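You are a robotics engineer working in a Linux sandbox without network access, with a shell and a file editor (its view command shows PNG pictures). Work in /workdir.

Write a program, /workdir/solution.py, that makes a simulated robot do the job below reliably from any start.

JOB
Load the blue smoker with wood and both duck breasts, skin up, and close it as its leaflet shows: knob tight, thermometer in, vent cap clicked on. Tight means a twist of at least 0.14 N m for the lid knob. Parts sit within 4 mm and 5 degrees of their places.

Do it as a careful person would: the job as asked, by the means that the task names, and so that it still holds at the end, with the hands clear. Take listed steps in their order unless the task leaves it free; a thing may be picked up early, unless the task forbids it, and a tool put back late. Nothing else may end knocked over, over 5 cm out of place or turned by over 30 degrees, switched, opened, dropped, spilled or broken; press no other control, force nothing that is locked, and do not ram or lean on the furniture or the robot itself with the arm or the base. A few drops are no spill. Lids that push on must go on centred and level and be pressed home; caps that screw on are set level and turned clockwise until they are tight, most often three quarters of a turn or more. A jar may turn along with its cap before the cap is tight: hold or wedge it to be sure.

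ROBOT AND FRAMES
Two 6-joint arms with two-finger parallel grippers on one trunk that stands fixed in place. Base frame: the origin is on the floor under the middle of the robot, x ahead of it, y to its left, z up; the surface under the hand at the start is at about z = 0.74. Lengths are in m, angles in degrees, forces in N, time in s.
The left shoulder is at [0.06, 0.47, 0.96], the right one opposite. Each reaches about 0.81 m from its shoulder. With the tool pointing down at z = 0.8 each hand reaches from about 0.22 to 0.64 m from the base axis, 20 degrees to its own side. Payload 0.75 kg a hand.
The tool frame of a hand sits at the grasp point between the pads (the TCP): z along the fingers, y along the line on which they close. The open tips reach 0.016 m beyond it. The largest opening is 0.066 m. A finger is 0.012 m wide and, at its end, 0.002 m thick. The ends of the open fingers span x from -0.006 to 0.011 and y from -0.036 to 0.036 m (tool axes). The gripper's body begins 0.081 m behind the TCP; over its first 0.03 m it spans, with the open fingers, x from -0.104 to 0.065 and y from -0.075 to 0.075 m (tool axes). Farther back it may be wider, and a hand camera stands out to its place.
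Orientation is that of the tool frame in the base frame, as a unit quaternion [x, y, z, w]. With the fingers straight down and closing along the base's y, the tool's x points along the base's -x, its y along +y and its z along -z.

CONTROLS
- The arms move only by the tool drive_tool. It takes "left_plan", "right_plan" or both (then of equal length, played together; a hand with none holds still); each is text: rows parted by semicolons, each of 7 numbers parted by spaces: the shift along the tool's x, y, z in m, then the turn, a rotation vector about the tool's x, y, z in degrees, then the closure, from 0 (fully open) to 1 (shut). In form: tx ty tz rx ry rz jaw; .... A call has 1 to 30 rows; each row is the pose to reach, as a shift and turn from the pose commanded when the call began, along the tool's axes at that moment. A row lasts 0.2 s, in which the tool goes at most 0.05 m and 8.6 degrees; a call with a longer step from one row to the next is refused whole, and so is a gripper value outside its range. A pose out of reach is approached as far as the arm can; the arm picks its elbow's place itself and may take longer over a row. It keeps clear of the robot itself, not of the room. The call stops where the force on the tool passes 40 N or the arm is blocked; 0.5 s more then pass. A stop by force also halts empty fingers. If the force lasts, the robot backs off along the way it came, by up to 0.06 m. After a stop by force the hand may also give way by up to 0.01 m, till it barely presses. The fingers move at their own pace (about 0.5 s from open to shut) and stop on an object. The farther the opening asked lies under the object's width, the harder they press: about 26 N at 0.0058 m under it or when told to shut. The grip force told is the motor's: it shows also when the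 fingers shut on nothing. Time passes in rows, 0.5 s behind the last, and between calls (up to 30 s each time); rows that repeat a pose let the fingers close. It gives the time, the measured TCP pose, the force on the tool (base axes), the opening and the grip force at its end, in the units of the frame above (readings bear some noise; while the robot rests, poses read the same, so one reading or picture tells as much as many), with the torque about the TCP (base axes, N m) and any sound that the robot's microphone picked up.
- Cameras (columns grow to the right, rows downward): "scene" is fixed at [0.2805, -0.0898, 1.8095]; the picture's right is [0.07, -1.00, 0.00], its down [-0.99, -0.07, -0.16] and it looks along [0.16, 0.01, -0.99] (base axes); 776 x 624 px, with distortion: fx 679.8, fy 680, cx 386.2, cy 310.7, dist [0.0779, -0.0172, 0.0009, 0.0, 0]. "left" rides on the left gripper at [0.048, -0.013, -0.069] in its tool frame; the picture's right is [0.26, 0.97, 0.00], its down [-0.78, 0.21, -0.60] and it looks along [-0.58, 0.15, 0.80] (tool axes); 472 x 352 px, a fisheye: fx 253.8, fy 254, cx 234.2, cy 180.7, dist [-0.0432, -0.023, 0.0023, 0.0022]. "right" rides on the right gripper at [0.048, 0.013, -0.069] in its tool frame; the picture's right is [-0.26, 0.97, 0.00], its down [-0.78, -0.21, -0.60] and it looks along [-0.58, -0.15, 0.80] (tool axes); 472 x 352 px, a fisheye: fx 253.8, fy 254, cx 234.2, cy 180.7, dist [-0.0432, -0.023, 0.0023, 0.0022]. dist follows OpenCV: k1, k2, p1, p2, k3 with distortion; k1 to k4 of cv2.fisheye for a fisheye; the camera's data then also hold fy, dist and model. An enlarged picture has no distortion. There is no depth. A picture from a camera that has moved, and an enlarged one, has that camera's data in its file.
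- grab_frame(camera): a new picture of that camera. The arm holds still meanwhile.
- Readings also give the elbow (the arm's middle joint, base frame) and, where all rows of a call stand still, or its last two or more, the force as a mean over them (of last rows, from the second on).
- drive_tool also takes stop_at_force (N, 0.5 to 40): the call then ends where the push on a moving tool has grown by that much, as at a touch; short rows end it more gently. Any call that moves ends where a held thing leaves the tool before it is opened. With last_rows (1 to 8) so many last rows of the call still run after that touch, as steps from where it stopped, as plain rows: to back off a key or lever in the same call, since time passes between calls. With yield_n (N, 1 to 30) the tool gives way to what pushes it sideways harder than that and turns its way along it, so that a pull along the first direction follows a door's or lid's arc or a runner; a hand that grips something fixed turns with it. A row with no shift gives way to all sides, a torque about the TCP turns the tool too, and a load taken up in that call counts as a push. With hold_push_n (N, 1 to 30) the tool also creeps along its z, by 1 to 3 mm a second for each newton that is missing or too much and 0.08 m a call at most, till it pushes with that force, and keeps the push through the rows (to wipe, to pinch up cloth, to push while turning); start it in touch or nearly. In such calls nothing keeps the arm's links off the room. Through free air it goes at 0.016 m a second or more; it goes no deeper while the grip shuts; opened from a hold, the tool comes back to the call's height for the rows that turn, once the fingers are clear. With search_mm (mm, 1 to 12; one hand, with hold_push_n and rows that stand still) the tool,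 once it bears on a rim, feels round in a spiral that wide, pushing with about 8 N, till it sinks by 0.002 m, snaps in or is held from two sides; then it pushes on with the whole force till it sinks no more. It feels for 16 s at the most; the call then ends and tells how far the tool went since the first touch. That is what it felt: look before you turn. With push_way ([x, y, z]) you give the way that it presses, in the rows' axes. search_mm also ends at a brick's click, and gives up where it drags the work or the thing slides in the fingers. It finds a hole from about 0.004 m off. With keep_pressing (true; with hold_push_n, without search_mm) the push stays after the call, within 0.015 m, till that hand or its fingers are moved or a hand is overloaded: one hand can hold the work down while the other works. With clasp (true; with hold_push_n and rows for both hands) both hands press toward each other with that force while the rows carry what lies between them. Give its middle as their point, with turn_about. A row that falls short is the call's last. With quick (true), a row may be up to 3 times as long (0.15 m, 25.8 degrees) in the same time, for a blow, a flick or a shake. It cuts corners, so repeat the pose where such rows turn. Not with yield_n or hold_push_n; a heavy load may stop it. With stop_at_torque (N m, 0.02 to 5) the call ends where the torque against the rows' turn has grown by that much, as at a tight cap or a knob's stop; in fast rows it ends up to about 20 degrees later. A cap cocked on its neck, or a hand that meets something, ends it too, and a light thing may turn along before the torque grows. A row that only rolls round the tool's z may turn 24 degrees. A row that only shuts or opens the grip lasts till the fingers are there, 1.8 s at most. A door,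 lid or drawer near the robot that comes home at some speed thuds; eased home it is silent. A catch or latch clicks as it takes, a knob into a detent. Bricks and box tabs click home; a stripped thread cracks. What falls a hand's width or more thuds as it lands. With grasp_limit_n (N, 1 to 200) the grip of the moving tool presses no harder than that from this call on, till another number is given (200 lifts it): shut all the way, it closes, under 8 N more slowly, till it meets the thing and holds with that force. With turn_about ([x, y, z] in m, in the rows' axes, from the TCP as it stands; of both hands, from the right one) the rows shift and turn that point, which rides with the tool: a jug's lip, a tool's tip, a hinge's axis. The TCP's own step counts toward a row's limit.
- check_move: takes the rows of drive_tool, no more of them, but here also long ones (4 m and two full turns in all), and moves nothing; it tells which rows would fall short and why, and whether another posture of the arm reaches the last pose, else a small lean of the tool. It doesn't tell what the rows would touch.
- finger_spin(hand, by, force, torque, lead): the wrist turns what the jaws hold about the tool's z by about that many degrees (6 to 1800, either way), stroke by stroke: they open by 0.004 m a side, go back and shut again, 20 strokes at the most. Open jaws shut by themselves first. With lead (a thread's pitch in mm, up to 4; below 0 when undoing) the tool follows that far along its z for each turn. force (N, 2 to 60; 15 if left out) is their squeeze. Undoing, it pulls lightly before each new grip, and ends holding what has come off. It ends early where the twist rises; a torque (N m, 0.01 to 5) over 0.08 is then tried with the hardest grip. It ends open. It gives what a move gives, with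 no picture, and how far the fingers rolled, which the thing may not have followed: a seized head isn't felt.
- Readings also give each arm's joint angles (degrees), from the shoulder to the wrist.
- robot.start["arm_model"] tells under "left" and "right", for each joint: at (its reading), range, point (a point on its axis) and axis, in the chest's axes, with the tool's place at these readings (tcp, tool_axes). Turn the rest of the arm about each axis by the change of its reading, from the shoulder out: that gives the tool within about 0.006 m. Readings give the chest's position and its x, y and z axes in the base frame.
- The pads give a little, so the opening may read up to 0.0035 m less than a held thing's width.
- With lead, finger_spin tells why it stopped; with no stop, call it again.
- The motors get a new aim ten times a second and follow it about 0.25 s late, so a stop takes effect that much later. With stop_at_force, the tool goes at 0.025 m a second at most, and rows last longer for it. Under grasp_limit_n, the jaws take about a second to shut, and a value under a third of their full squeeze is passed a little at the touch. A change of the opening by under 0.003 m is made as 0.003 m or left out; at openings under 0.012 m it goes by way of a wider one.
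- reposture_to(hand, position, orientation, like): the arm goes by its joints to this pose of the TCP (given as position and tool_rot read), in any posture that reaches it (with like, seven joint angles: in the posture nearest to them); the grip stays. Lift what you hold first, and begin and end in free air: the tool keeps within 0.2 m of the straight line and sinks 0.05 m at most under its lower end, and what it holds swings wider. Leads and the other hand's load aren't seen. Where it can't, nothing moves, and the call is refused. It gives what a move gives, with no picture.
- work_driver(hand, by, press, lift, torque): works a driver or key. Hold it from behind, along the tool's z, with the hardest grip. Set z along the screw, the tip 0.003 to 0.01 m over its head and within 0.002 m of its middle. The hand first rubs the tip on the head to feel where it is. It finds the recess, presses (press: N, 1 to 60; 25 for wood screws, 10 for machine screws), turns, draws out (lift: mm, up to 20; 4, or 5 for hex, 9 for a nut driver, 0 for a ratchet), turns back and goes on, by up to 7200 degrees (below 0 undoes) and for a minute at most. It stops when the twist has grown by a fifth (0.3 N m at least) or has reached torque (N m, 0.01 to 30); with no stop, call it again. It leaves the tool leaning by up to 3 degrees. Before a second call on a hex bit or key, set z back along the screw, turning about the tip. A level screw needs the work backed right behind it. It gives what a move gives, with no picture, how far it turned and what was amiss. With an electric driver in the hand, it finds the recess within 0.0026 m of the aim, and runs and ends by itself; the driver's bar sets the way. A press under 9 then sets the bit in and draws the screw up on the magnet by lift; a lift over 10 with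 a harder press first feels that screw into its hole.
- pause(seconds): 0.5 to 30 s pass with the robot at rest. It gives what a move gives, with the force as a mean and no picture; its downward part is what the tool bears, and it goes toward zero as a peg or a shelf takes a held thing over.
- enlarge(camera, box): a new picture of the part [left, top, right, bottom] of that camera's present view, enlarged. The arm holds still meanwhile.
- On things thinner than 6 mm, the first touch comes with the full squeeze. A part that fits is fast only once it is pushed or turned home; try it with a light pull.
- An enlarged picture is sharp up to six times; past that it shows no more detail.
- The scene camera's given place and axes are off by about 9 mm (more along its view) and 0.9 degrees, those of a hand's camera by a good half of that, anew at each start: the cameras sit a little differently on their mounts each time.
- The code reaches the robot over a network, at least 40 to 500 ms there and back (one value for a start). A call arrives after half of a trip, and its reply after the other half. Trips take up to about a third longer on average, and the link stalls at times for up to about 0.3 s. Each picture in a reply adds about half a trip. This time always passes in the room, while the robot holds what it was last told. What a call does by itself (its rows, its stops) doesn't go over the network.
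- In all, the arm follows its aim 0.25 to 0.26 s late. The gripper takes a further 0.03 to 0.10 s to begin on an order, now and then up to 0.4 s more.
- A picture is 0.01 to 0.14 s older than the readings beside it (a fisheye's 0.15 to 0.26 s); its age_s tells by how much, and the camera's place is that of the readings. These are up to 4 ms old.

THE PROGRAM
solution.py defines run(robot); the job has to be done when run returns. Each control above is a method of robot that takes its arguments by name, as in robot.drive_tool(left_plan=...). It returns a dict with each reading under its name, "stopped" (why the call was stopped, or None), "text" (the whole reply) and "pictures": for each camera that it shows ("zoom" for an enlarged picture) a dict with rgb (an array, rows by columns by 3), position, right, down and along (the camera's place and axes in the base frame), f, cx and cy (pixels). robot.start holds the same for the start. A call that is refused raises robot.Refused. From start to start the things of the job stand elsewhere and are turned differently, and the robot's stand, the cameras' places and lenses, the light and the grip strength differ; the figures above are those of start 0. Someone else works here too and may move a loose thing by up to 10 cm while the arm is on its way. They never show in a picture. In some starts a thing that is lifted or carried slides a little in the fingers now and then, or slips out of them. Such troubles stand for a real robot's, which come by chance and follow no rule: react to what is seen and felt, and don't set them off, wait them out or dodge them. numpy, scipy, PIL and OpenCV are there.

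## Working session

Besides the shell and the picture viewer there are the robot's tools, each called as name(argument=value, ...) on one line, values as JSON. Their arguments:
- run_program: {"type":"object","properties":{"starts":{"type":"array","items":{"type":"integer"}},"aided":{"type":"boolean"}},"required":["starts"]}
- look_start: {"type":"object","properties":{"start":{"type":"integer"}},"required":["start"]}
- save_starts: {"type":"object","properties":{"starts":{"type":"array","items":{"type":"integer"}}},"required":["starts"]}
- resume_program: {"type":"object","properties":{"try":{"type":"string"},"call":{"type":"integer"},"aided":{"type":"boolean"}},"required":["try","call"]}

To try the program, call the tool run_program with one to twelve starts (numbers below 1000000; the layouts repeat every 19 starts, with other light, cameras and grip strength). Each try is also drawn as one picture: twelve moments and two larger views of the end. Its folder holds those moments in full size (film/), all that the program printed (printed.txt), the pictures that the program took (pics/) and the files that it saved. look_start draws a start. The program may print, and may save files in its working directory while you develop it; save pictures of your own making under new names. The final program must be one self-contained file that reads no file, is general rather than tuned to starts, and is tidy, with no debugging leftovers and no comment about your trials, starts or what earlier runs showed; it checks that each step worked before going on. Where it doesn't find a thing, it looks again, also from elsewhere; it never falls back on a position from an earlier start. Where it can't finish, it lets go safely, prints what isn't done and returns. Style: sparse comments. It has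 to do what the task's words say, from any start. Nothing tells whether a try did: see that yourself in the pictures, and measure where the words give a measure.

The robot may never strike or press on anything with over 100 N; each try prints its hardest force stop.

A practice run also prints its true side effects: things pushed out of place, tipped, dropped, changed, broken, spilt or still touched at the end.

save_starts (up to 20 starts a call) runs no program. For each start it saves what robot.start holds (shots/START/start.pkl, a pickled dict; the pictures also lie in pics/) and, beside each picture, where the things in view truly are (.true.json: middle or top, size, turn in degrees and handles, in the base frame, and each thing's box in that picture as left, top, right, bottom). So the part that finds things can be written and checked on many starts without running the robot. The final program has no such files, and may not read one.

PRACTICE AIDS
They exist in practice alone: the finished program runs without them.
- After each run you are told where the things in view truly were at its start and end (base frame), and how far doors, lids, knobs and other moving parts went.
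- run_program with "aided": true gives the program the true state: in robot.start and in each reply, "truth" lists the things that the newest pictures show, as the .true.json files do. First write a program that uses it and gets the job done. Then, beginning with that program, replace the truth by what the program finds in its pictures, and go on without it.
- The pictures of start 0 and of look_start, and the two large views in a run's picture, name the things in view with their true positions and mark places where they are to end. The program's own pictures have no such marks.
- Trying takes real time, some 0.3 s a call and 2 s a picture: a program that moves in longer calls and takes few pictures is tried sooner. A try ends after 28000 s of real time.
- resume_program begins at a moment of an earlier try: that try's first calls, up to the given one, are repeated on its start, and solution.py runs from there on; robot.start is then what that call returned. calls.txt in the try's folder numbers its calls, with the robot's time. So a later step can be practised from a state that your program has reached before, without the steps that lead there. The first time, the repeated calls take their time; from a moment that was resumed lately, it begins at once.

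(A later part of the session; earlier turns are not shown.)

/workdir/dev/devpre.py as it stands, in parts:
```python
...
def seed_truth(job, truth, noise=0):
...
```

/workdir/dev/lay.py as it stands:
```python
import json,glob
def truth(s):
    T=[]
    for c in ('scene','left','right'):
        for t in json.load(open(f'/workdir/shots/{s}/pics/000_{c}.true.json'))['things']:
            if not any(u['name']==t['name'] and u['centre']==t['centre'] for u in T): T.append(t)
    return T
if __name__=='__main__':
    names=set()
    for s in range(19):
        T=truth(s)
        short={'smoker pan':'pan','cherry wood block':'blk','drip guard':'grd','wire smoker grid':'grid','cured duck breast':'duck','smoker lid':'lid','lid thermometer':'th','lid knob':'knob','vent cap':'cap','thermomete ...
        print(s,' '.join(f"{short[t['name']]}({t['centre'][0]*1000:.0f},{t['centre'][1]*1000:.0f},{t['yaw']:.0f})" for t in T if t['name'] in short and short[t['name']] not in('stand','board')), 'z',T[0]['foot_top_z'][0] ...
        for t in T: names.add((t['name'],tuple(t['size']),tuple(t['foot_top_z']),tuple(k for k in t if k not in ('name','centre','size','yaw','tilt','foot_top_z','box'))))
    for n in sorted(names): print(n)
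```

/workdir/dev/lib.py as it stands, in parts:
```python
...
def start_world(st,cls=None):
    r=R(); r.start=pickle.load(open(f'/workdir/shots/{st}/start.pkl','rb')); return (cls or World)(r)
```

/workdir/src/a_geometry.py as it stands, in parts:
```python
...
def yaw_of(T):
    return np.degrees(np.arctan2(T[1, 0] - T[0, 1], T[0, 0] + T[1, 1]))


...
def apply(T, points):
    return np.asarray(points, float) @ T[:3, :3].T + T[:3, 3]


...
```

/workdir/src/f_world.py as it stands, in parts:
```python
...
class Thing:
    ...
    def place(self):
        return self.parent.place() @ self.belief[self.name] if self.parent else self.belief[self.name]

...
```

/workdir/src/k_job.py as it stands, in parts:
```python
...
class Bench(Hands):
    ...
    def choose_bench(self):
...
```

```bash
cd /workdir && cat dev/devpre.py dev/main_a.py dev/dry.py dev/lib.py dev/ed.py dev/rep.sh dev/sv.py; ls runs | tail -30
```

```text
import pickle, time, os
np.set_printoptions(precision=1, suppress=True, linewidth=200)
DBG = []; _N = [0]; _TRUTH = []; _T0 = time.time()
NAMES={'smoker pan':'pan','cherry wood block':'block','drip guard':'guard','wire smoker grid':'grid','cured duck breast':'duck','smoker lid':'lid','lid thermometer':'thermometer','lid knob':'knob','vent cap':'cap','thermometer stand':'stand','narrow meat board':'board'}
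_CALLS = [0]; _JOB = [None]
def trace(*a):
    with open('trace.txt', 'a') as f: print(_CALLS[0], *a, file=f)
def brief(r):
    t = r['text'].split('\n'); i = [k for k, l in enumerate(t) if l.startswith('chest axes')]
    return ' | '.join(l for l in (t[i[0] + 1:] if i else t) if not l.startswith(('truth', 'stops so far')))[:400]
def mark(shot):
    _N[0] += 1; shot.n = _N[0]; return _N[0]
def keep(shot):
    if shot is None: return
    pickle.dump(dict(lens=shot.lens, T=shot.T, free=np.packbits(shot.free), dbg=[(u, w) for s, u, w in DBG if s is shot], truth=list(_TRUTH), state={t.name: (t.sort, t.place(), t.parent and t.parent.name) for t in _JOB[0].things.values()}, arms=[(a.q, a.width, a.place()) for a in _JOB[0].arms]), open('shot%03d.pkl' % shot.n, 'wb')); DBG.clear()
def tpose(t): return flat(t['centre'][0]*1000, t['centre'][1]*1000, t['yaw'], t['foot_top_z'][0]*1000)
def true_of(thing):
    c = [t for t in _TRUTH if NAMES.get(t['name']) == thing.sort]
    return min(c, key=lambda t: norm(np.array(t['centre'][:2]) * 1000 - thing.place()[:2, 3])) if c else None
def audit(world, thing, other):
    mid = lambda t: apply(t.place(), [0, 0, t.kind.size[2] / 2])
    a = true_of(thing); b = true_of(other) if isinstance(other, Thing) else None
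    if not a: return
    e = mid(thing) - np.array(a['centre']) * 1000; dy = yaw_of(thing.place()) - a['yaw']; rel = ''
    if b:
        e = e - (mid(other) - np.array(b['centre']) * 1000); dy -= yaw_of(other.place()) - b['yaw']
        rel = 'true rel %s yaw %.1f' % (rz(-b['yaw']) @ (np.array(a['centre']) - b['centre']) * 1000 + [0, 0, (other.kind.size[2] - thing.kind.size[2]) / 2], wrap(a['yaw'] - b['yaw']))
    trace('  AUDIT', thing.name, 'vs', other.name if b else 'world', 'err', e, 'yaw %.1f' % wrap(dy, 180), 'tilt est %.1f true' % tilt_of(thing.place()), a['tilt'], rel)
class Spy:
    def __init__(s, robot): s.robot = robot; s.start = robot.start; s.Refused = robot.Refused; _TRUTH[:] = robot.start.get('truth', [])
    def __getattr__(s, name):
        def call(**k):
            r = getattr(s.robot, name)(**k); _CALLS[0] += 1
            if 'truth' in r and r.get('pictures'): _TRUTH[:] = r['truth']
            return r
        return call
def seed_truth(job, truth, noise=0):
    count = {}
    for t in truth:
        sort = NAMES.get(t['name'])
        if not sort: continue
        count[sort] = count.get(sort, 0) + 1
        name = f'{sort} {count[sort]}' if sort in ('block', 'duck') else sort
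        th = job.things[name]; th.attach(None, tpose(t), [1.5, 1.5, .3, .1, .1, 1.5])
    if not job.things['board'].found:
        a, b = (job.things[f'duck {k}'].place() for k in (1, 2)); m = (a + b)[:3, 3] / 2; d = (a - b)[:2, 3] * np.sign(b[1, 3] - a[1, 3])
        th = job.things['board']; th.attach(None, flat(m[0], m[1], np.degrees(np.arctan2(d[1], d[0]))), [1.5, 1.5, .3, .1, .1, 1.5])
    for n in ('cap', 'thermometer'):
        th = job.things[n]; th.rest(job.things['stand'], th.place()[2, 3] - TABLE, .7, 1)
def save_state(job, tag):
    d = dict(calls=_CALLS[0], belief=job.belief.__dict__, things=[(t.name, {k: v for k, v in t.__dict__.items() if k not in ('belief', 'kind', 'parent', 'origin')}, t.parent and t.parent.name) for t in job.things.values()],
             arms=[{k: (v and v.name if k == 'held' else v) for k, v in a.__dict__.items() if k not in ('robot', 'belief', 'reply', 'hold')} for a in job.arms],
             job={k: v for k, v in job.__dict__.items() if isinstance(v, (np.ndarray, float, int, str))}, lens=job.overview.lens)
    pickle.dump(d, open('state%03d.pkl' % _CALLS[0], 'wb')); trace('STATE', tag)
def load_state(cls, robot, run, call):
    import glob
    d = pickle.load(open(glob.glob('/workdir/runs/%s*/state%03d.pkl' % (run, call))[0], 'rb'))
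    robot.start = dict(robot.start, pictures={'scene': d['lens']}); job = cls(robot); job.belief.__dict__.update(d['belief']); job.__dict__.update(d['job']); _CALLS[0] = d['calls']
    for n, v, _ in d['things']: job.things[n].__dict__.update(v)
    every = job.things | {a.name: a for a in job.arms}
    for n, _, p in d['things']: job.things[n].parent = every.get(p)
    for a, v in zip(job.arms, d['arms']): a.__dict__.update(v); a.held = every.get(a.held); a.reply = robot.start
    return job

def run(robot):
    robot=Spy(robot)
    j=_JOB[0]=load_state(Job,robot,*RESUME) if RESUME else Job(robot)
    do_job(j); trace('END real',round(time.time()-_T0),'cpu',round(time.process_time()))
# planner dry run on the 19 layouts
from lib import *
from lay import truth
class Dry(Job):
    def is_bare(s,o): return o[:,1].max()<s.edge-10 and not ((o[:,0]>405)&(o[:,1]<s.py-375)).any() and o[:,1].min()>s.ymin
    def set_aside(s,t,plan):
        c,arm,hold,goal=plan; s.out.append(f"{t.name}>{arm.name[0]}{hold.note[:3]}({goal[0,3]:.0f},{goal[1,3]:.0f},{yaw_of(goal):.0f})c{c:.0f}"); t.attach(None,goal,[1]*6)
    def drag(s,t,ch,goal):
        p=plan_drag(s.arms,t,ch,goal,s.layout(t))
        if not p: raise Trouble('drag '+t.name)
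        arm,hold,end=p; s.out.append(f"drag {t.name} {arm.name[0]}{hold.note[:3]}({end[0,3]:.0f},{end[1,3]:.0f})"); t.attach(None,end,[1]*6)
    def grasp(s,arm,t,hold): s.g=t,hold
    def put(s,arm,b,goal):
        t,hold=s.g; s.out.append(f"{t.name[:2]}:{arm.name[0]}{hold.note[1:3]}{ik(arm.side,t.place()@hold.T)[2]:.0f}/{ik(arm.side,b.place()@goal@hold.T)[2]:.0f}"); t.attach(b,goal,[1]*6)
def dry(st,shake=None):
    r=R(); r.start=pickle.load(open(f'/workdir/shots/{st}/start.pkl','rb')); j=Dry(r); seed_truth(j,truth(st)); j.out=[]; t0=time.time()
    j.edge=j.things['lid'].place()[1,3]+85; j.py=j.things['pan'].place()[1,3]; j.ymin=-300 if st==6 else -600
    if shake: shake(j)
    try:
        for _ in range(16):
            if not j.fetch_pan(): break
        else: raise Trouble('loop')
        for _ in range(16):
            if j.open_slots(): j.load(j.open_slots()[0])
    except Trouble as e: j.out.append('!!! '+str(e))
    print(st,'%.0fs'%(time.time()-t0),' '.join(j.out).replace(', ',','),flush=True)
if __name__=='__main__':
    for st in (map(int,sys.argv[1:]) if sys.argv[1:] else range(19)): dry(st)
import glob,pickle,sys,json
DBG=[]
for _f in sorted(glob.glob('/workdir/src/[a-y]_*.py')): exec(compile(open(_f).read(),_f,'exec'))
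np.set_printoptions(precision=2,suppress=True,linewidth=170)
NAMES={'smoker pan':'pan','cherry wood block':'block','drip guard':'guard','wire smoker grid':'grid','cured duck breast':'duck','smoker lid':'lid','lid thermometer':'thermometer','lid knob':'knob','vent cap':'cap','thermometer stand':'stand','narrow meat board':'board'}
def tpose(t): return flat(t['centre'][0]*1000,t['centre'][1]*1000,t['yaw'],t['foot_top_z'][0]*1000)
def readT(r,h): return pose(np.array(r[h+'_position'])*1000,Rotation.from_quat(r[h+'_tool_rot']).as_matrix())
def readq(r,h):
    side=1 if h=='left' else -1
    q=np.array(r[h+'_joint angles'])[[0,1,3,4,5,6]]*[-side,1,1,-side,1,-side]
    J=jacobian(side,q)/.04; e=between(fk(side,q),readT(r,h))/.04
    return q+np.linalg.solve(J.T@J+np.eye(6)/.035**2,J.T@e)
def show(shot,dbg=(),k=1,gamma=.65,mask=False,crop=0):
    im=(255*(shot.lens['rgb'][:,:,::-1]/255)**gamma).astype('u1')
    if mask: im[shot.free==0]=im[shot.free==0]//2+np.array([60,0,60],'u1')
    im=cv2.resize(im,None,fx=k,fy=k,interpolation=cv2.INTER_CUBIC if k>1 else cv2.INTER_AREA); U=[]
    for s,u,w in dbg:
        if s is not shot: continue
        U.append(u)
        for x,a in zip(u,w): cv2.circle(im,(int((x[0]+.5)*k*8-4),int((x[1]+.5)*k*8-4)),8,(0,255,0) if a>.3 else (0,0,255),-1,cv2.LINE_AA,3)
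    if crop and U:
        U=np.vstack(U)*k; lo=np.maximum(0,U.min(0)-crop).astype(int); hi=(U.max(0)+crop).astype(int); im=im[lo[1]:hi[1],lo[0]:hi[0]]
    return im
def pack(ims,W=1500,out='/workdir/dev/v.png'):
    rows=[];cur=[]
    for i in ims:
        if cur and sum(x.shape[1]+4 for x in cur)+i.shape[1]>W: rows.append(cur);cur=[]
        cur.append(i)
    rows.append(cur); o=[]
    for r in rows:
        H=max(x.shape[0] for x in r); o.append(np.hstack([np.pad(x,((0,H+4-x.shape[0]),(0,4),(0,0))) for x in r]))
    W=max(m.shape[1] for m in o); cv2.imwrite(out,np.vstack([np.pad(m,((0,0),(0,W-m.shape[1]),(0,0))) for m in o]))
def label(im,t):
    im=np.ascontiguousarray(im); cv2.putText(im,t,(3,13),0,.45,(0,0,0),3); cv2.putText(im,t,(3,13),0,.45,(0,255,255),1); return im
exec(open('/workdir/dev/devpre.py').read())
VERB=[0]; np.set_printoptions(precision=2)
def trace(*a):
    if VERB[0]: print(*a)
def keep(shot): pass
World.focus=None
class R: pass
def start_world(st,cls=None):
    r=R(); r.start=pickle.load(open(f'/workdir/shots/{st}/start.pkl','rb')); return (cls or World)(r)
def sub(p,*pairs):
    p='/workdir/src/'+p; s=open(p).read()
    for a,b in zip(pairs[::2],pairs[1::2]):
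        assert s.count(a)==1,(p,a,s.count(a))
        s=s.replace(a,b)
    open(p,'w').write(s)
#!/bin/bash
# rep.sh RUNDIRPREFIX : short report
for d in /workdir/runs/$1*; do echo "== $d"; grep -E "GRASP|REST|INSPECT|!!!|END|STROKE|twist|stopped" $d/trace.txt | sed -E 's/([0-9]\.[0-9])[0-9]+/\1/g; s/ +/ /g' | cut -c1-${2:-110}; done
# sv.py RUN k n1 n2 ... : overlay of the fits of shots
from lib import *
def load(run,n):
    d=pickle.load(open(glob.glob(f'/workdir/runs/{run}*/shot{n:03d}.pkl')[0],'rb')); s=Shot(d['lens']); s.T=d['T']; s.d=d; s.free0=s.free.copy(); s.free=np.unpackbits(d["free"])[:s.free.size].reshape(s.free.shape); return s
if __name__=='__main__':
    ims=[]
    for a in sys.argv[3:]:
        n,*b=a.split(':'); s=load(sys.argv[1],int(n)); k=float(sys.argv[2])
        im=show(s,[(s,u,w) for u,w in s.d['dbg']],k)
        if b: l,t,r,bt=[int(int(v)*k) for v in b[0].split(',')]; im=im[t:bt,l:r]
        ims.append(label(im,n))
    pack(ims)
008_start6
008_start9
009_start3
009_start8
010_start6
011_start6
012_start16
013_start0
014_start3
017_start3
018_start8
019_start3
020_start3
021_start3
022_start3
023_start3
024_start3
025_start3
026_start3
027_start3
028_start0
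028_start1
029_start2
029_start4
030_start24
030_start40
031_start22
031_start26
031_start31
031_start36
```

View /workdir/start0/pics/000_scene.png

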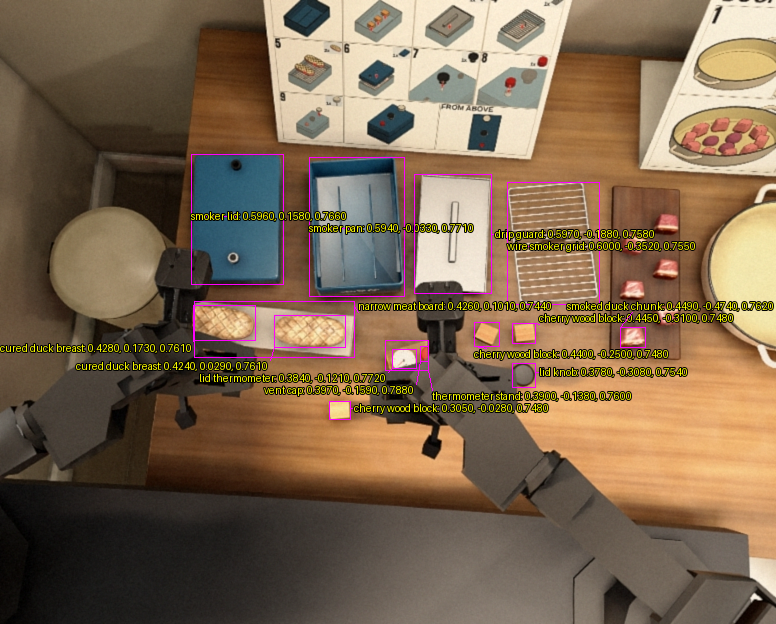

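```bash
cd /workdir/dev && nproc && cat t3.py && sed -i 's/hold.note\[1:3\]/hold.note[1:]/' dry.py && (time python3 dry.py 0 1 2 3 4 5 6 7 8 9 > o1.txt 2>&1 & time python3 dry.py 10 11 12 13 14 15 16 17 18 > o2.txt 2>&1; wait); cat o1.txt o2.txt | cut -c1-420
```

```text
2
from lib import *
from lay import truth
import os
res={}
for st in map(int,sys.argv[1:]) if sys.argv[1:] else range(59):
    j=start_world(st); seed_truth(j,truth(st%19)); s=j.overview; j.hide_arms(s)
    for n in ('lid','pan','guard'): j.fit_thing(s,j.scene_camera,['scene'],j.things[n],.3)
    s.T=j.scene_camera(); vis={n:j.in_view(s,t) for n,t in j.things.items()}
    for sort in os.environ.get('SORTS','lid pan guard grid stand duck board knob block').split():
        ts=[t for t in j.things.values() if t.sort==sort]; P=PATCHES[sort]; t0=time.time()
        if sort=='stand': P=P+[(c,apply(ON_STAND[n],p)) for n in ON_STAND for c,p in PATCHES[n]]
        c=search(s,sort,748 if sort=='duck' else 740,P); dt=time.time()-t0
        false=[sc for sc,T in c if all(norm((T-t.place())[:2,3])>25 for t in ts)]; f=max(false+[0.01])
        for t in ts:
            if vis[t.name]>.9:
                m=[(sc,T) for sc,T in c if norm((T-t.place())[:2,3])<25]
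                sc,T=m[0] if m else (0,np.eye(4)); d=norm((T-t.place())[:2,3]); dy=abs(wrap(yaw_of(T)-yaw_of(t.place()),{'lid':360,'stand':360,'block':90,'knob':1}.get(sort,180)))
                res.setdefault(sort,[]).append((sc,f,d,dy,dt))
                if sc<f*1.15 or d>13 or dy>12: print(st,t.name,'%.2f false %.2f d %.0f yaw %.0f'%(sc,f,d,dy),[T[:2,3] for x,T in c if x==f])
        if sort not in ('board','block'):
            for t in ts:
                if sort!='duck' or 0:
                    for so in t.kind.solids: s.hide(t.place(),so,0)
for k,v in res.items(): v=np.array(v); print(k,len(v),'score min/med %.2f %.2f false med/max %.2f %.2f d %.1f yaw %.1f t %.1f'%(v[:,0].min(),np.median(v[:,0]),np.median(v[:,1]),v[:,1].max(),np.median(v[:,2]),np.median(v[:,3]),v[:,4].mean()))
0 6s stand>r(0,0,8)(305,-275,-90)c0 block 1>r(-93,0,8)(305,10,-79)c0 guard>r(-90,20,10)(335,-470,0)c1 drag pan r(90,35,8)(582,-124) drag pan r(180,0,7)(328,-124) drag pan r(0,0,7)(305,-124) bl:r(0,8)66/93 bl:r(0,8)104/102 bl:r(0,8)99/110 gu:r(0,10)137/102 gr:r(0,10)60/101 du:r(20,8)57/109 du:l(25,8)101/64 li:l(25,10)64/56 kn:r(0,8)119/99 ca:r(0,8)131/109 th:r(0,8)126/84
1 10s stand>r(0,0,8)(380,-500,-90)c0 block 1>r(-3,15,4.5)(305,85,79)c2 guard>r(90,30,10)(305,-365,-90)c7 drag pan l(92,45,8)(589,-31) drag pan r(90,35,8)(588,-50) drag pan r(0,15,7)(329,-50) drag pan r(0,5,7)(305,-50) bl:r(0,8)114/74 bl:r(0,8)106/84 bl:l(5,8)98/63 gu:r(0,10)138/84 gr:r(0,10)67/83 du:l(15,8)105/62 du:l(5,8)85/64 li:l(10,10)61/61 kn:r(0,8)129/81 ca:r(0,8)126/91 th:r(0,8)127/64
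2 6s stand>r(0,0,8)(365,-185,-90)c0 block 1>r(87,0,8)(230,-215,99)c0 guard>r(90,40,10)(290,175,0)c4 drag pan l(92,45,8)(587,-27) drag pan r(180,25,7)(352,-27) drag pan r(180,20,7)(305,-27) bl:r(0,8)120/66 bl:r(0,8)131/77 bl:r(0,8)114/86 gu:l(5,10)119/63 gr:r(0,10)73/76 du:l(10,8)86/61 du:l(0,8)102/65 li:l(15,10)62/56 kn:r(0,8)131/74 ca:r(0,8)107/85 th:r(0,8)101/56
3 7s stand>r(180,0,8)(305,-200,-90)c0 block 2>r(-93,0,8)(230,-170,-69)c1 guard>r(90,30,10)(335,-485,180)c3 drag pan l(92,45,8)(572,-31) drag pan r(179,25,7)(327,-31) drag pan r(0,10,7)(305,-31) bl:r(0,8)104/68 bl:r(0,8)93/78 bl:r(5,8)119/85 gu:r(0,10)137/78 gr:r(10,10)57/63 du:l(10,8)116/60 du:l(0,8)82/64 li:l(10,10)66/66 kn:r(0,8)137/75 ca:r(0,8)120/86 th:r(0,8)114/58
4 18s stand>r(0,0,8)(425,-200,-90)c0 block 1>l(87,0,8)(335,85,-20)c0 block 2>r(177,15,8)(380,-425,-132)c2 block 3>r(-3,30,8)(320,-470,55)c5 guard>r(90,0,10)(305,-275,0)c0 drag pan l(92,45,8)(597,-23) drag pan r(90,40,8)(593,-52) drag pan r(179,25,7)(329,-52) drag pan r(0,5,7)(305,-52) bl:r(0,8)126/74 bl:r(5,8)137/88 bl:l(5,8)92/62 gu:r(0,10)128/84 gr:r(10,10)58/72 du:l(15,8)109/61 du:l(5,8)76/63 li:l(15,10)67/68 kn:r
5 9s stand>l(0,15,8)(335,220,-90)c1 block 3>l(-3,0,8)(260,130,-24)c0 drag guard r(89,45,10)(482,-48) guard>r(-90,10,10)(305,-335,-90)c3 drag pan l(91,40,8)(582,0) drag pan l(-1,25,7)(351,0) drag pan l(0,25,7)(305,0) bl:r(5,8)94/62 bl:l(0,8)94/68 bl:l(5,8)112/75 gu:r(0,10)136/68 gr:r(20,10)58/92 du:l(5,8)88/64 du:l(0,8)106/75 li:l(5,10)65/71 kn:r(0,8)112/65 ca:l(0,8)112/75 th:l(0,8)118/44
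6 9s stand>l(180,10,8)(320,385,-90)c1 block 1>r(-3,0,8)(290,-140,80)c0 block 2>l(87,10,8)(245,370,125)c0 drag guard l(91,45,10)(478,16) guard>l(-89,20,10)(275,220,180)c2 drag pan l(91,30,8)(568,11) drag pan l(0,25,7)(349,11) drag pan l(0,20,7)(305,11) bl:r(10,8)104/61 bl:r(0,8)94/66 bl:l(10,8)147/76 gu:l(0,10)125/72 gr:r(26,10)44/94 du:l(5,8)104/68 du:l(0,8)116/78 li:l(0,10)64/70 kn:r(0,8)115/61 ca:l(0,8)136/79 th:l(
7 9s stand>r(0,5,8)(380,-395,-90)c0 knob>r(60,0,8)(290,-155,-139)c0 block 1>r(-3,10,8)(290,-380,112)c0 guard>r(90,35,10)(305,-260,-90)c5 drag pan l(92,45,8)(580,-35) drag pan r(179,25,7)(328,-35) drag pan r(0,10,7)(305,-35) bl:r(0,8)100/69 bl:r(5,8)139/83 bl:r(15,8)93/81 gu:r(0,10)126/79 gr:r(10,10)56/64 du:l(10,8)111/61 du:l(0,8)81/62 li:l(10,10)61/65 kn:r(0,8)111/76 ca:r(0,8)126/87 th:r(0,8)124/59
8 7s stand>r(0,0,8)(425,-275,-90)c0 block 1>r(177,0,8)(320,10,2)c0 block 2>r(-3,5,8)(260,-260,157)c0 block 3>r(87,5,8)(245,10,43)c0 guard>r(-90,15,10)(335,-455,0)c1 drag pan r(89,30,8)(575,-122) drag pan r(180,0,7)(327,-122) drag pan r(0,0,7)(305,-122) bl:r(5,8)69/95 bl:r(0,8)134/101 bl:r(5,8)78/108 gu:r(0,10)137/101 gr:r(0,10)62/100 du:r(20,8)59/108 du:l(20,8)102/57 li:l(30,10)62/65 kn:r(0,8)125/98 ca:r(0,8)107/108 
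9 11s stand>l(0,5,8)(260,220,-90)c0 knob>r(-165,0,8)(245,-140,-60)c0 block 1>r(-3,0,8)(425,-140,140)c0 block 2>l(87,0,8)(275,130,137)c0 drag guard r(89,45,10)(452,-1) guard>r(90,30,10)(305,-275,-90)c3 drag pan l(92,31,8)(568,1) drag pan l(0,25,7)(349,1) drag pan l(0,25,7)(305,1) bl:r(5,8)75/62 bl:r(0,8)104/68 bl:l(0,8)108/78 gu:r(0,10)128/68 gr:r(20,10)50/92 du:l(5,8)112/65 du:l(0,8)119/75 li:l(5,10)65/70 kn:r(0,8)11
10 9s stand>l(0,0,8)(335,295,-90)c0 block 1>r(-3,20,8)(410,-125,74)c2 drag guard l(91,45,10)(469,24) guard>r(90,30,10)(305,-335,-90)c7 drag pan l(89,40,8)(589,17) drag pan l(1,30,7)(352,17) drag pan l(0,20,7)(305,17) bl:l(0,8)115/64 bl:r(0,8)83/63 bl:r(0,8)87/72 gu:r(0,10)136/63 gr:r(35,10)44/99 du:l(0,8)108/64 du:l(0,8)91/80 li:l(5,10)65/77 kn:r(0,8)110/58 ca:l(0,8)123/81 th:l(0,8)128/52
11 8s stand>r(0,5,8)(260,-215,-90)c0 block 1>r(-93,10,8)(395,-185,-174)c0 block 2>r(-3,0,8)(335,-185,-4)c0 guard>r(90,35,10)(275,160,0)c4 drag pan l(92,45,8)(582,-33) drag pan r(90,35,8)(579,-52) drag pan r(0,15,7)(328,-52) drag pan r(0,5,7)(305,-52) bl:r(0,8)99/74 bl:r(0,8)109/84 bl:r(0,8)117/93 gu:l(15,10)102/59 gr:r(0,10)69/83 du:l(15,8)109/61 du:l(5,8)81/63 li:l(10,10)62/60 kn:r(0,8)137/81 ca:r(0,8)129/92 th:r(0,
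12 10s stand>r(180,25,8)(335,-155,-90)c2 block 1>r(-3,0,8)(410,-125,169)c0 drag guard l(91,45,10)(474,16) guard>l(-89,20,10)(260,265,180)c2 drag pan l(90,40,8)(580,0) drag pan l(-1,25,7)(351,0) drag pan l(0,25,7)(305,0) bl:r(5,8)93/62 bl:r(0,8)122/68 bl:r(5,8)77/80 gu:l(0,10)134/68 gr:r(30,10)47/100 du:l(5,8)106/65 du:l(0,8)123/75 li:l(5,10)66/72 kn:l(0,8)106/65 ca:r(0,8)107/77 th:r(0,8)100/44
13 9s stand>l(0,0,8)(290,160,-90)c0 knob>r(45,0,8)(260,-140,-124)c0 drag guard l(91,45,10)(459,12) guard>r(90,30,10)(305,-335,-90)c4 drag pan l(90,40,8)(580,0) drag pan r(-179,25,7)(351,0) drag pan l(0,25,7)(305,0) bl:r(5,8)78/62 bl:r(0,8)98/69 bl:r(0,8)123/78 gu:r(0,10)136/68 gr:r(26,10)42/97 du:l(5,8)106/64 du:l(0,8)121/75 li:l(5,10)66/71 kn:r(0,8)112/65 ca:l(0,8)107/77 th:l(0,8)116/44
14 10s stand>l(0,0,8)(260,190,-90)c0 knob>r(0,0,8)(275,-140,84)c0 block 2>r(87,10,8)(425,-125,-65)c0 drag guard l(91,45,10)(455,6) guard>r(90,30,10)(305,-365,-90)c5 drag pan l(91,35,8)(578,3) drag pan l(-1,25,7)(351,3) drag pan l(0,25,7)(305,3) bl:r(5,8)102/61 bl:r(0,8)80/67 bl:r(0,8)122/77 gu:r(0,10)138/67 gr:r(20,10)56/92 du:l(5,8)108/65 du:l(0,8)117/76 li:l(0,10)66/67 kn:r(0,8)110/64 ca:l(0,8)117/78 th:l(0,8)125/4
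15 9s stand>r(180,5,8)(425,-245,-90)c0 knob>r(0,0,8)(275,-200,-32)c0 block 2>r(-93,5,8)(230,-260,-89)c0 guard>r(90,35,10)(335,-470,180)c5 drag pan l(92,45,8)(585,-30) drag pan r(90,35,8)(580,-62) drag pan r(0,15,7)(328,-62) drag pan r(0,5,7)(305,-62) bl:r(0,8)113/77 bl:r(0,8)131/87 bl:r(5,8)136/94 gu:r(0,10)137/87 gr:r(15,10)57/103 du:l(20,8)122/64 du:l(10,8)88/66 li:l(15,10)66/65 kn:r(0,8)122/84 ca:r(0,8)103/94 th:r
16 15s stand>l(180,10,8)(290,175,-90)c0 knob>l(0,0,8)(275,280,68)c0 block 1>r(-3,0,8)(425,-110,129)c0 block 2>r(-3,0,8)(275,-110,4)c0 drag guard l(91,45,10)(470,13) guard>r(89,30,10)(305,-215,-90)c4 block 3>r(-3,0,8)(335,-110,99)c0 drag pan l(91,35,8)(582,18) drag pan l(0,25,7)(351,18) drag pan l(0,20,7)(305,18) bl:r(10,8)94/58 bl:r(0,8)75/63 bl:r(0,8)94/72 gu:r(0,10)119/63 gr:r(20,10)55/88 du:l(0,8)124/64 du:l(0,8)1
17 8s stand>r(180,5,8)(260,55,-90)c0 block 1>r(-3,0,8)(260,-230,10)c0 block 3>r(-3,0,8)(320,-230,41)c0 guard>r(89,25,10)(335,-470,0)c5 drag pan l(92,45,8)(595,-12) drag pan r(89,40,8)(581,-101) drag pan r(180,5,7)(328,-101) drag pan r(0,0,7)(305,-101) bl:r(0,8)132/87 bl:r(0,8)129/97 bl:r(0,8)120/105 gu:r(0,10)137/97 gr:r(15,10)51/80 du:r(15,8)61/101 du:l(15,8)115/58 li:l(20,10)69/58 kn:r(0,8)113/94 ca:r(0,8)65/103 th
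18 4s stand>r(180,0,8)(260,10,-90)c0 guard>r(-90,20,10)(305,-410,0)c1 drag pan r(90,35,8)(582,-144) drag pan r(180,0,7)(328,-144) drag pan r(0,0,7)(305,-144) bl:r(0,8)114/97 bl:r(0,8)102/106 bl:r(5,8)60/112 gu:r(0,10)142/106 gr:r(0,10)65/105 du:r(20,8)61/112 du:l(25,8)98/55 li:l(30,10)67/56 kn:r(0,8)127/103 ca:r(0,8)79/113 th:r(0,8)66/88
real	1m21.644s
user	1m21.156s
sys	0m0.064s

real	1m32.398s
user	1m31.434s
sys	0m0.068s
```

```bash
cd /workdir/dev && cat lay.py | head -30; cat > t12.py <<'E'
from lib import *
from lay import truth
for st in range(19):
    j=start_world(st,Job); seed_truth(j,truth(st)); j.choose_bench()
    s=j.things['stand'].place(); b=j.things['board']; w=apply(b.place(),b.kind.wire)
    print(st,'stand',s[:2,3].round(),round(yaw_of(s)),'bench',j.bench[:2,3].round(),'rel',(s-j.bench)[:2,3].round(),'board x',w[:,0].min().round(),w[:,0].max().round(),'y',w[:,1].min().round(),'pan',j.things['pan'].place()[:2,3].round())
E
python3 t12.py
```

```text
import json,glob
def truth(s):
    T=[]
    for c in ('scene','left','right'):
        for t in json.load(open(f'/workdir/shots/{s}/pics/000_{c}.true.json'))['things']:
            if not any(u['name']==t['name'] and u['centre']==t['centre'] for u in T): T.append(t)
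    return T
if __name__=='__main__':
    names=set()
    for s in range(19):
        T=truth(s)
        short={'smoker pan':'pan','cherry wood block':'blk','drip guard':'grd','wire smoker grid':'grid','cured duck breast':'duck','smoker lid':'lid','lid thermometer':'th','lid knob':'knob','vent cap':'cap','thermometer stand':'stand','narrow meat board':'board'}
        print(s,' '.join(f"{short[t['name']]}({t['centre'][0]*1000:.0f},{t['centre'][1]*1000:.0f},{t['yaw']:.0f})" for t in T if t['name'] in short and short[t['name']] not in('stand','board')), 'z',T[0]['foot_top_z'][0])
        for t in T: names.add((t['name'],tuple(t['size']),tuple(t['foot_top_z']),tuple(k for k in t if k not in ('name','centre','size','yaw','tilt','foot_top_z','box'))))
    for n in sorted(names): print(n)
0 stand [ 390. -138.] -70 bench [ 305. -124.] rel [ 85. -14.] board x 388.0 464.0 y -40.0 pan [594. -33.]
1 stand [400. -78.] -85 bench [305. -50.] rel [ 95. -28.] board x 348.0 470.0 y 34.0 pan [591.  65.]
2 stand [416. -84.] -60 bench [305. -27.] rel [111. -57.] board x 399.0 465.0 y 57.0 pan [603.  77.]
3 stand [436. -89.] -107 bench [305. -31.] rel [131. -58.] board x 353.0 453.0 y 53.0 pan [587.  66.]
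4 stand [432. -71.] -85 bench [305. -52.] rel [127. -19.] board x 389.0 469.0 y 32.0 pan [610.  64.]
5 stand [425.   7.] -77 bench [305.   0.] rel [120.   7.] board x 398.0 464.0 y 90.0 pan [599. 115.]
6 stand [414.  24.] -129 bench [305.  11.] rel [109.  13.] board x 380.0 450.0 y 161.0 pan [589. 183.]
7 stand [426. -39.] -90 bench [305. -35.] rel [121.  -4.] board x 373.0 443.0 y 49.0 pan [596.  69.]
8 stand [ 447. -176.] -97 bench [ 305. -122.] rel [142. -54.] board x 380.0 450.0 y -38.0 pan [586. -45.]
9 stand [432.  64.] -86 bench [305.   1.] rel [127.  63.] board x 318.0 450.0 y 148.0 pan [587. 174.]
10 stand [384.  49.] -104 bench [305.  17.] rel [79. 32.] board x 401.0 471.0 y 127.0 pan [593. 182.]
11 stand [427. -32.] -92 bench [305. -52.] rel [122.  20.] board x 374.0 456.0 y 32.0 pan [596.  59.]
12 stand [456.  22.] -93 bench [305.   0.] rel [151.  22.] board x 340.0 444.0 y 157.0 pan [605. 167.]
13 stand [415.  58.] -60 bench [305.   0.] rel [110.  58.] board x 349.0 415.0 y 129.0 pan [604. 157.]
14 stand [399.  62.] -61 bench [305.   3.] rel [94. 59.] board x 316.0 448.0 y 123.0 pan [603. 168.]
15 stand [461. -82.] -107 bench [305. -62.] rel [156. -20.] board x 333.0 441.0 y 22.0 pan [599.  66.]
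16 stand [416.  22.] -98 bench [305.  18.] rel [111.   4.] board x 328.0 428.0 y 130.0 pan [606. 178.]
17 stand [436. -64.] -99 bench [ 305. -101.] rel [131.  37.] board x 322.0 392.0 y -17.0 pan [608.  77.]
18 stand [ 392. -162.] -126 bench [ 305. -144.] rel [ 87. -18.] board x 398.0 464.0 y -60.0 pan [587. -32.]
```

```bash
cd /workdir/runs && for d in 030_start24 030_start40 031_start36; do echo == $d; ls $d | grep -v -E "shot|state" | tr '\n' ' '; echo; cat $d/printed.txt | head; grep -n -E "GRASP|!!!" $d/trace.txt | cut -c1-130 | tail -12; done
```

```text
== 030_start24
calls.txt film film.png moves.pkl pics printed.txt solution.py trace.txt 
Setback: the left arm stopped: stopped in row 9 (left hand): the held thing left the tool; the commanded pose is now the measured one.
Setback: the stand is nowhere to be seen.
Setback: the stand is nowhere to be seen.
Setback: the stand is nowhere to be seen.
Setback: the stand is nowhere to be seen.
Setback: the stand is nowhere to be seen.
Not done: put in the block, put in the block, put in the block, put in the guard, put in the grid, put in the duck, put in the duck, put in the lid, put in the knob, put in the cap, put in the thermometer, tighten the knob, click the cap on.
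48:15 GRASP stand left (0, 10, 0, 8) [417.3   9.2 740. ]
108:36 !!! the left arm stopped: stopped in row 9 (left hand): the held thing left the tool; the commanded pose is now the measure
207:77 !!! the stand is nowhere to be seen
300:114 !!! the stand is nowhere to be seen
393:151 !!! the stand is nowhere to be seen
486:188 !!! the stand is nowhere to be seen
579:225 !!! the stand is nowhere to be seen
== 030_start40
calls.txt film film.png moves.pkl pics printed.txt solution.py trace.txt 
Setback: the block is not where it was.
Setback: the left arm stopped: stopped in row 6 (left hand): the held thing left the tool; the commanded pose is now the measured one.
The guard is 3.1 mm and 0.2 degrees off its place.
Setback: the guard is not seen from the hand.
Setback: the guard is not where it was.
Setback: the guard is not where it was.
Setback: the guard is not where it was.
Not done: put in the guard, put in the grid, put in the duck, put in the duck, put in the lid, put in the knob, put in the cap, put in the thermometer, tighten the knob, click the cap on.
850:279 GRASP block 1 left (267, 5, 0, 8) [215.4  99.8 740. ]
993:325 GRASP guard left (90, -5, 0, 10) [320.8 169.6 740.2]
1036:345 !!! the left arm stopped: stopped in row 6 (left hand): the held thing left the tool; the commanded pose is now the measu
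1070:353 GRASP guard left (270, -5, 0, 10) [314.5 176.4 740. ]
1222:402 GRASP guard right (90, 0, 0, 10) [305.2 -30.3 743.3]
1277:422 !!! the guard is not seen from the hand
1328:441 GRASP guard right (270, 0, 0, 10) [308.2 -15.6 743.2]
1342:446 !!! the guard is not where it was
1364:451 GRASP guard right (90, 5, 0, 10) [308.1 -15.6 743.3]
1380:456 !!! the guard is not where it was
1402:461 GRASP guard right (270, -5, 0, 10) [308.1 -15.6 743.3]
1416:466 !!! the guard is not where it was
== 031_start36
calls.txt film film.png moves.pkl pics printed.txt solution.py trace.txt 
The block is 2.8 mm and 0.5 degrees off its place.
The block is 3.0 mm and 0.8 degrees off its place.
Setback: the cap is not seen from the hand.
Setback: the cap is not where it was.
Setback: the cap is not where it was.
Setback: the cap is not where it was.
Setback: the cap is not where it was.
Setback: the cap is not where it was.
Not done: put in the cap, put in the thermometer, click the cap on.
2179:732 GRASP cap right (30, 0, 0, 8) [256.8  36.9 779.9]
2230:751 !!! the cap is not seen from the hand
2355:802 GRASP cap right (0, 0, 0, 8) [ 486.1 -429.5  740. ]
2366:807 !!! the cap is not where it was
2402:820 GRASP cap right (150, 0, 0, 8) [ 596.5 -369.7  740. ]
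2416:825 !!! the cap is not where it was
2468:846 GRASP cap right (15, 0, 0, 8) [ 486.7 -427.3  740. ]
2479:851 !!! the cap is not where it was
2529:872 GRASP cap right (45, 0, 0, 8) [ 447.5 -360.1  740. ]
2540:877 !!! the cap is not where it was
2584:894 GRASP cap right (60, 0, 0, 8) [ 486.3 -427.5  740. ]
2595:899 !!! the cap is not where it was
```

View /workdir/runs/030_start24/film.png

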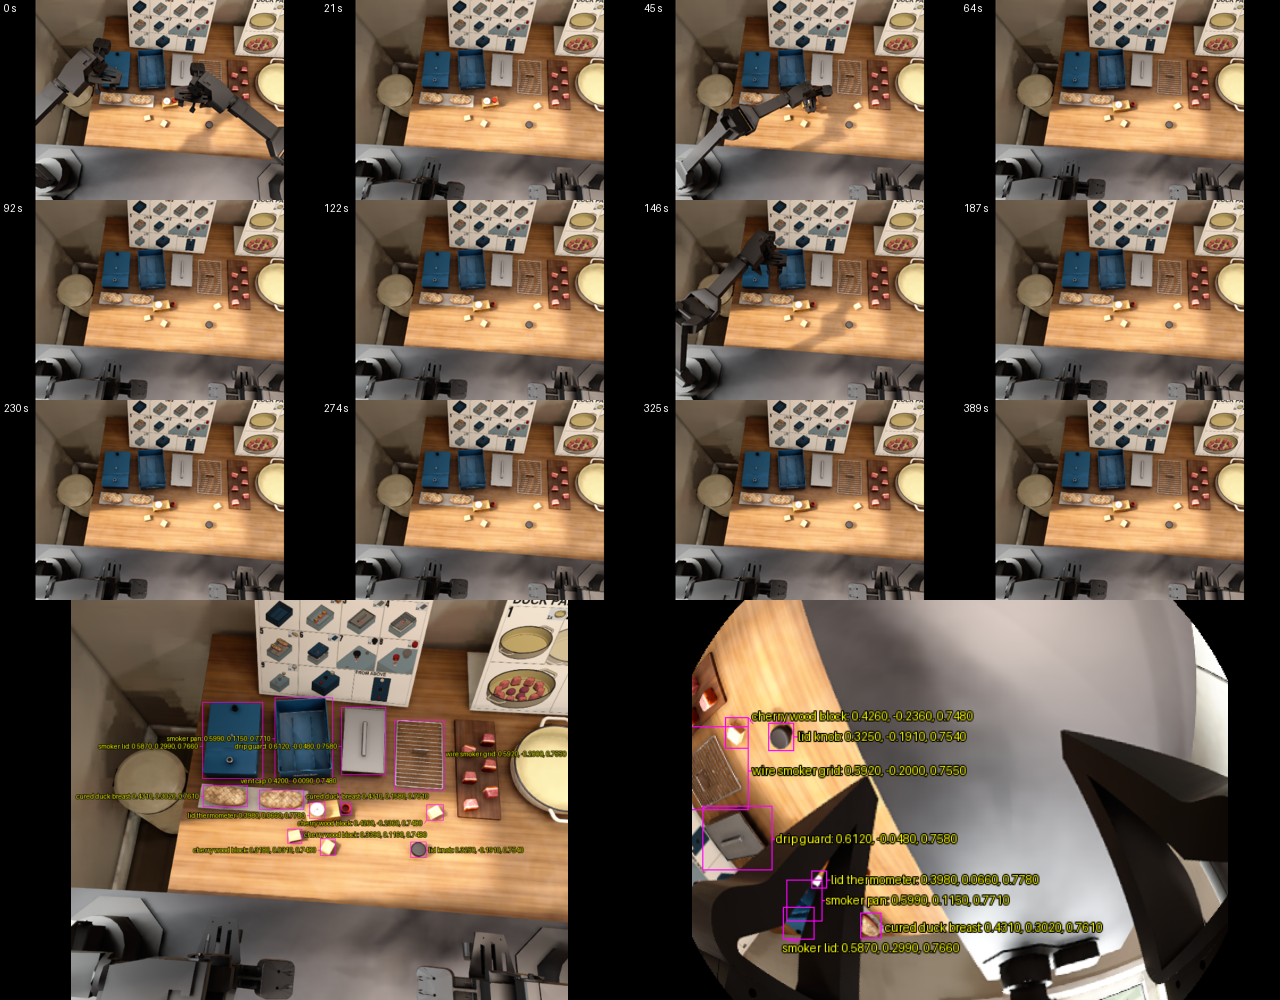

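```bash
cd /workdir/runs && sed -n 85,112p 030_start24/trace.txt | cut -c1-260; echo; sed -n 1022,1040p 030_start40/trace.txt | cut -c1-260;  sed -n 1255,1280p 030_start40/trace.txt | cut -c1-220
```

```text
29 play left 3 dev [ 0.1  0.5  0.3  0.2  0.3 -0. ] F [-7.3  8.5  4.5] w 60.0 {} 
29   miss [-0.6  0.7 -1.4  0.2  0.2  0.3] q [-0.   0.1 -0.   0.1  0.2 -0.3] way [1 0 0 1 1 1]
30 play left 3 dev [ 0.1  3.   0.4  0.2  0.3 -0.3] F [ 4.7 -6.3 -7.1] w 60.0 {} 
30   miss [ 0.4 -0.1  1.2 -0.1 -0.1  0.1] q [ 0.  -0.1  0.  -0.  -0.  -0.1] way [1 1 0 1 1 0]
31 look left #17 at [422.2  11.  776.1] q [-48.8  53.2  59.7 -10.3  56.3  24.6]
31   fit thermometer ok 0.62 41 [ 0.  -0.4 -0.4  0.2  0.3 -0. ] sd [0.8 0.9 1.1 0.7 0.8 2.1]
31   fit cap ok 0.99 30 [ 0.1 -0.  -0.1 -0.   0.   0. ] sd [0.7 1.3 1.  1.  1.  2.2]
31   fit block 2 ok 0.68 21 [-0.3 -0.1  0.5 -0.   0.  -0.2] sd [1.  0.9 1.3 0.7 0.7 1.1]
31   fit stand ok 0.73 71 [-0.3  0.5  0.2 -0.1 -0.   0. ] sd [0.5 0.6 0.6 0.3 0.3 0.4]
31   AUDIT stand vs world err [-2.9  4.2 -0.1] yaw 1.0 tilt est 0.0 true 0 
31   grasp miss [ 0.5 -0.3  1.1 -0.3 -0.4  0.2]
32 play left 5 dev [ 0.   2.9  0.2  0.1  0.3 -0.3] F [ 7.1 -6.7 -0.5] w 43.2 {'grasp_limit_n': 200} 
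33 play left 8 dev [ 0.1  3.5  0.5 -0.1  0.1  0.1] F [ 0.   0.8 -9.7] w 43.2 {} 
33   miss [-0.5  0.7 -3.5  0.3  0.4  0.2] q [ 0.   0.5 -0.3 -0.1  0.3 -0.2] way [1 1 1 0 0 1]
34 look left #18 at [422.1  10.6 795.9] q [-48.8  51.6  58.9 -10.3  59.1  24.2]
34   fit stand ok 0.42 35 [-0.4  3.  -0.7 -1.4  0.7 -0.6] sd [0.8 1.3 1.4 2.1 1.6 1.6]
34   fit stand ok 0.38 32 [-0.3  2.4 -2.6 -5.1 -0.4 -0.2] sd [1.3 4.1 4.2 6.2 2.2 1.6]
34   fit grid ok 0.76 115 [-0.3 -0.4  0.6 -0.1 -0.  -0.1] sd [0.9 1.  1.1 0.2 0.3 0.3]
34   fit block 2 ok 0.86 25 [ 0.  -0.   0.1  0.   0.1 -0.1] sd [0.9 0.7 1.3 0.6 0.7 1. ]
34   fit block 3 ok 0.84 29 [-0.1 -0.2 -0.2 -0.  -0.  -0.1] sd [0.8 2.9 1.4 0.6 0.7 1.1]
35 play left 5 dev [ 0.1  3.4  0.9  0.1 -0.4 -0.1] F [ 0.2  0.3 -9. ] w 43.2 {} 
35   miss [ 0.5  0.4 -1.3  0.  -0.1  0.3] q [ 0.   0.   0.2  0.1 -0.3 -0.3] way [1 1 1 0 0 1]
36 play left 21 dev [ -7.1  22.5 -35.9   4.5  13.7 -20.8] F [-3.3  3.9 -1.9] w 0.0 {} stopped in row 9 (left hand): the held thing left the tool; the commanded pose is now the measured one
36 !!! the left arm stopped: stopped in row 9 (left hand): the held thing left the tool; the commanded pose is now the measured one
37 play left 5 dev [-0.   1.8  0.3  0.   0.   0. ] F [-2.3  1.2 -0.5] w 0.0 {'grasp_limit_n': 200} 
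38 play left 3 dev [ 0.1  1.8  0.3 -0.3  0.   0.5] F [ 2.4 -1.8  0. ] w 50.9 {'grasp_limit_n': 200} 
39 play left 9 dev [ 0.2  3.5  0.5 -0.3  0.   0.2] F [-0.6 -0.3 -7.7] w 50.9 {} 
39   miss [ 0.2 -0.2 -3.9  0.2  0.5  0.1] q [ 0.1  0.6 -0.3 -0.2  0.2  0.1] way [0 1 1 0 0 1]

339 play left 3 dev [ 0.  -1.   0.1 -0.   0.5  0.2] F [ 1.3  0.1 22.4] w 32.4 {} 
339   miss [ 1.  -0.6  3.  -0.3 -0.2 -0. ] q [ 0.1 -0.4  0.  -0.1  0.   0.2] way [0 0 0 1 1 0]
340 play left 4 dev [ 0.2 -1.3  0.1 -0.2  0.5  0.5] F [-3.   7.5 24.3] w 32.4 {} 
340   miss [ 0.9 -0.6  3.  -0.4 -0.2 -0.1] q [ 0.1 -0.5  0.  -0.2  0.   0.3] way [1 0 0 1 1 1]
341 look left #110 at [320.6 173.  787.8] q [ -45.5   25.   114.2  -10.2   36.6 -131.3]
341   fit guard ok 0.73 67 [ 0.2  0.2 -0.4  0.   0.  -0.1] sd [0.6 1.1 0.7 0.3 0.3 0.3]
341   AUDIT guard vs world err [-1.3 -5.3  0.6] yaw -0.3 tilt est 0.1 true 0 
341   grasp miss [ 0.8 -0.8  3.4 -0.5 -0.3 -0. ]
342 play left 5 dev [ 0.1 -1.3  0.   0.1  0.1 -0.1] F [-4.3  6.6 22.8] w 11.2 {'grasp_limit_n': 200} 
343 play left 8 dev [-0.   2.4  0.9  0.  -0.3 -0.2] F [ -0.4   1.2 -11.3] w 11.2 {} 
343   miss [-1.9  1.4 -2.2  0.3  0.2  0.3] q [-0.1  0.2  0.3  0.1 -0.  -0.5] way [1 1 1 0 0 1]
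344 look left #111 at [319.7 172.8 807.9] q [ -45.7   22.1  113.9   -9.3   39.7 -132.9]
344   fit guard ok 0.71 50 [-1.5  0.   0.7 -0.6 -1.1 -0.6] sd [0.7 1.3 1.3 2.1 1.5 1.5]
345 play left 12 dev [ 0.   7.6  4.4 -0.6 -9.4  0.8] F [ 1.9 -2.3  0.2] w 0.0 {} stopped in row 6 (left hand): the held thing left the tool; the commanded pose is now the measured one
345 !!! the left arm stopped: stopped in row 6 (left hand): the held thing left the tool; the commanded pose is now the measured one
346 play left 5 dev [-0.   1.8  0.3 -0.  -0.   0. ] F [ 0.9 -2.3  0.4] w 0.0 {'grasp_limit_n': 200} 
347 play left 3 dev [-0.   1.8  0.3  0.2 -0.  -0.3] F [ 1.2 -0.8  1.6] w 19.2 {'grasp_limit_n': 200} 
348 play left 7 dev [-0.   2.9  1.1  0.3 -0.5 -0. ] F [-0.4  0.8 -9.7] w 19.2 {} 
348   miss [-0.3  1.9 -6.2  0.8  0.3 -0. ] q [ 0.   0.7  0.2  0.4 -0.2 -0.1] way [1 1 1 0 0 1]
415   grasp miss [ 0.3 -0.1  0.3  0.4  0.2 -0.4]
416 play right 5 dev [-0.   0.6 -0.1  0.2  0.3 -0.4] F [ -8.6 -12.4   2.5] w 11.2 {'grasp_limit_n': 200} 
417 play right 8 dev [-0.1  3.7  0.9  0.2 -0.4 -0.4] F [ -1.4  -1.7 -15.8] w 11.6 {} 
417   miss [ -1.6  -3.4 -10.7  -1.    0.6  -0. ] q [-0.   1.1  0.2  0.  -0.2  0. ] way [1 1 1 0 0 0]
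418 look right #137 at [304.4 -35.5 798.6] q [59.8 41.6 77.5  2.5 62.6 57.3]
418   fit guard ok 0.43 24 [ 0.1  0.8  0.1  0.6 -0.9 -1.6] sd [1.3 0.7 1.3 1.5 2.1 1.5]
418   fit guard ok 0.66 36 [-0.7  1.4 -0.1  0.8 -1.3 -0.6] sd [4.2 0.7 4.2 1.6 6.3 1.6]
419 play right 9 dev [-0.1  3.   0.8  0.2 -0.2 -0.3] F [ -1.2  -2.5 -10.2] w 11.2 {} 
419   miss [ 0.9  0.4  3.3  0.3 -0.2 -0. ] q [-0.1 -0.3 -0.1 -0.   0.1 -0. ] way [1 1 1 0 0 0]
420 play right 4 dev [ 0.3  0.4  1.  -0.2 -0.4  0.3] F [-10.7 -16.7  -1.8] w 11.2 {} 
420   miss [-1.1  0.  -1.1 -0.1 -0.   0.1] q [ 0.1  0.   0.2 -0.  -0.2  0.1] way [1 0 1 0 0 1]
421 look right #138 at [304.6 -31.1 860. ] q [59.7 37.1 73.2  3.2 71.7 56.2]
421   fit guard BAD 0.12 6 [ 0.1 -0.   0.   0.1  0.   0. ] sd [2.9 0.5 0.7 0.6 1.  0.6]
421   fit guard BAD 0.12 8 [ 0.1 -0.  -0.5 -0.   4.1  0.2] sd [4.9 0.6 4.1 0.8 6.1 0.8]
421   fit stand ok 0.82 34 [-0.5  0.3 -0.4  0.  -0.1  0. ] sd [1.8 1.7 1.3 0.4 0.4 0.5]
421   fit cap BAD 0.43 10 [ 0.3 -0.  -0.3 -0.   0.1  0. ] sd [1.3 2.6 2.  1.  1.  2.1]
421   fit knob ok 0.61 35 [-0.  -0.5 -0.3  0.1  0.  -0. ] sd [0.9 2.5 1.8 0.6 0.6 3.7]
421   fit pan BAD 0.0 0 [0. 0. 0. 0. 0. 0.] sd [1.2 1.3 0.8 0.2 0.3 0.4]
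421   fit pan BAD 0.0 0 [0. 0. 0. 0. 0. 0.] sd [4.8 4.8 2.1 0.5 0.6 4.1]
421   AUDIT guard vs pan err [ 5.4 -0.1  7.6] yaw 1.1 tilt est 0.2 true 22 true rel [-0.  -6.  68.5] yaw -1.0
422 zoom #139
422   fit guard BAD 0.33 6 [-5.1 -0.2  0.6 -0.5 -1.3  0. ] sd [3.1 1.3 1.8 0.7 1.  0.6]
422 !!! the guard is not seen from the hand
423 play right 5 dev [ 0.3  0.4  0.9 -0.2 -0.4  0.3] F [ -7.8 -14.6  -1.1] w 11.2 {'grasp_limit_n': 200} 
424 play right 8 dev [ 0.1  2.8  1.1 -0.1 -0.5 -0.2] F [-2.2 -1.6 -9.7] w 11.2 {} 
424   miss [ 0.8 -0.3  2.2  0.3 -0.1 -0.3] q [-0.1 -0.4  0.2  0.1 -0.2  0.1] way [1 1 1 0 0 0]
```

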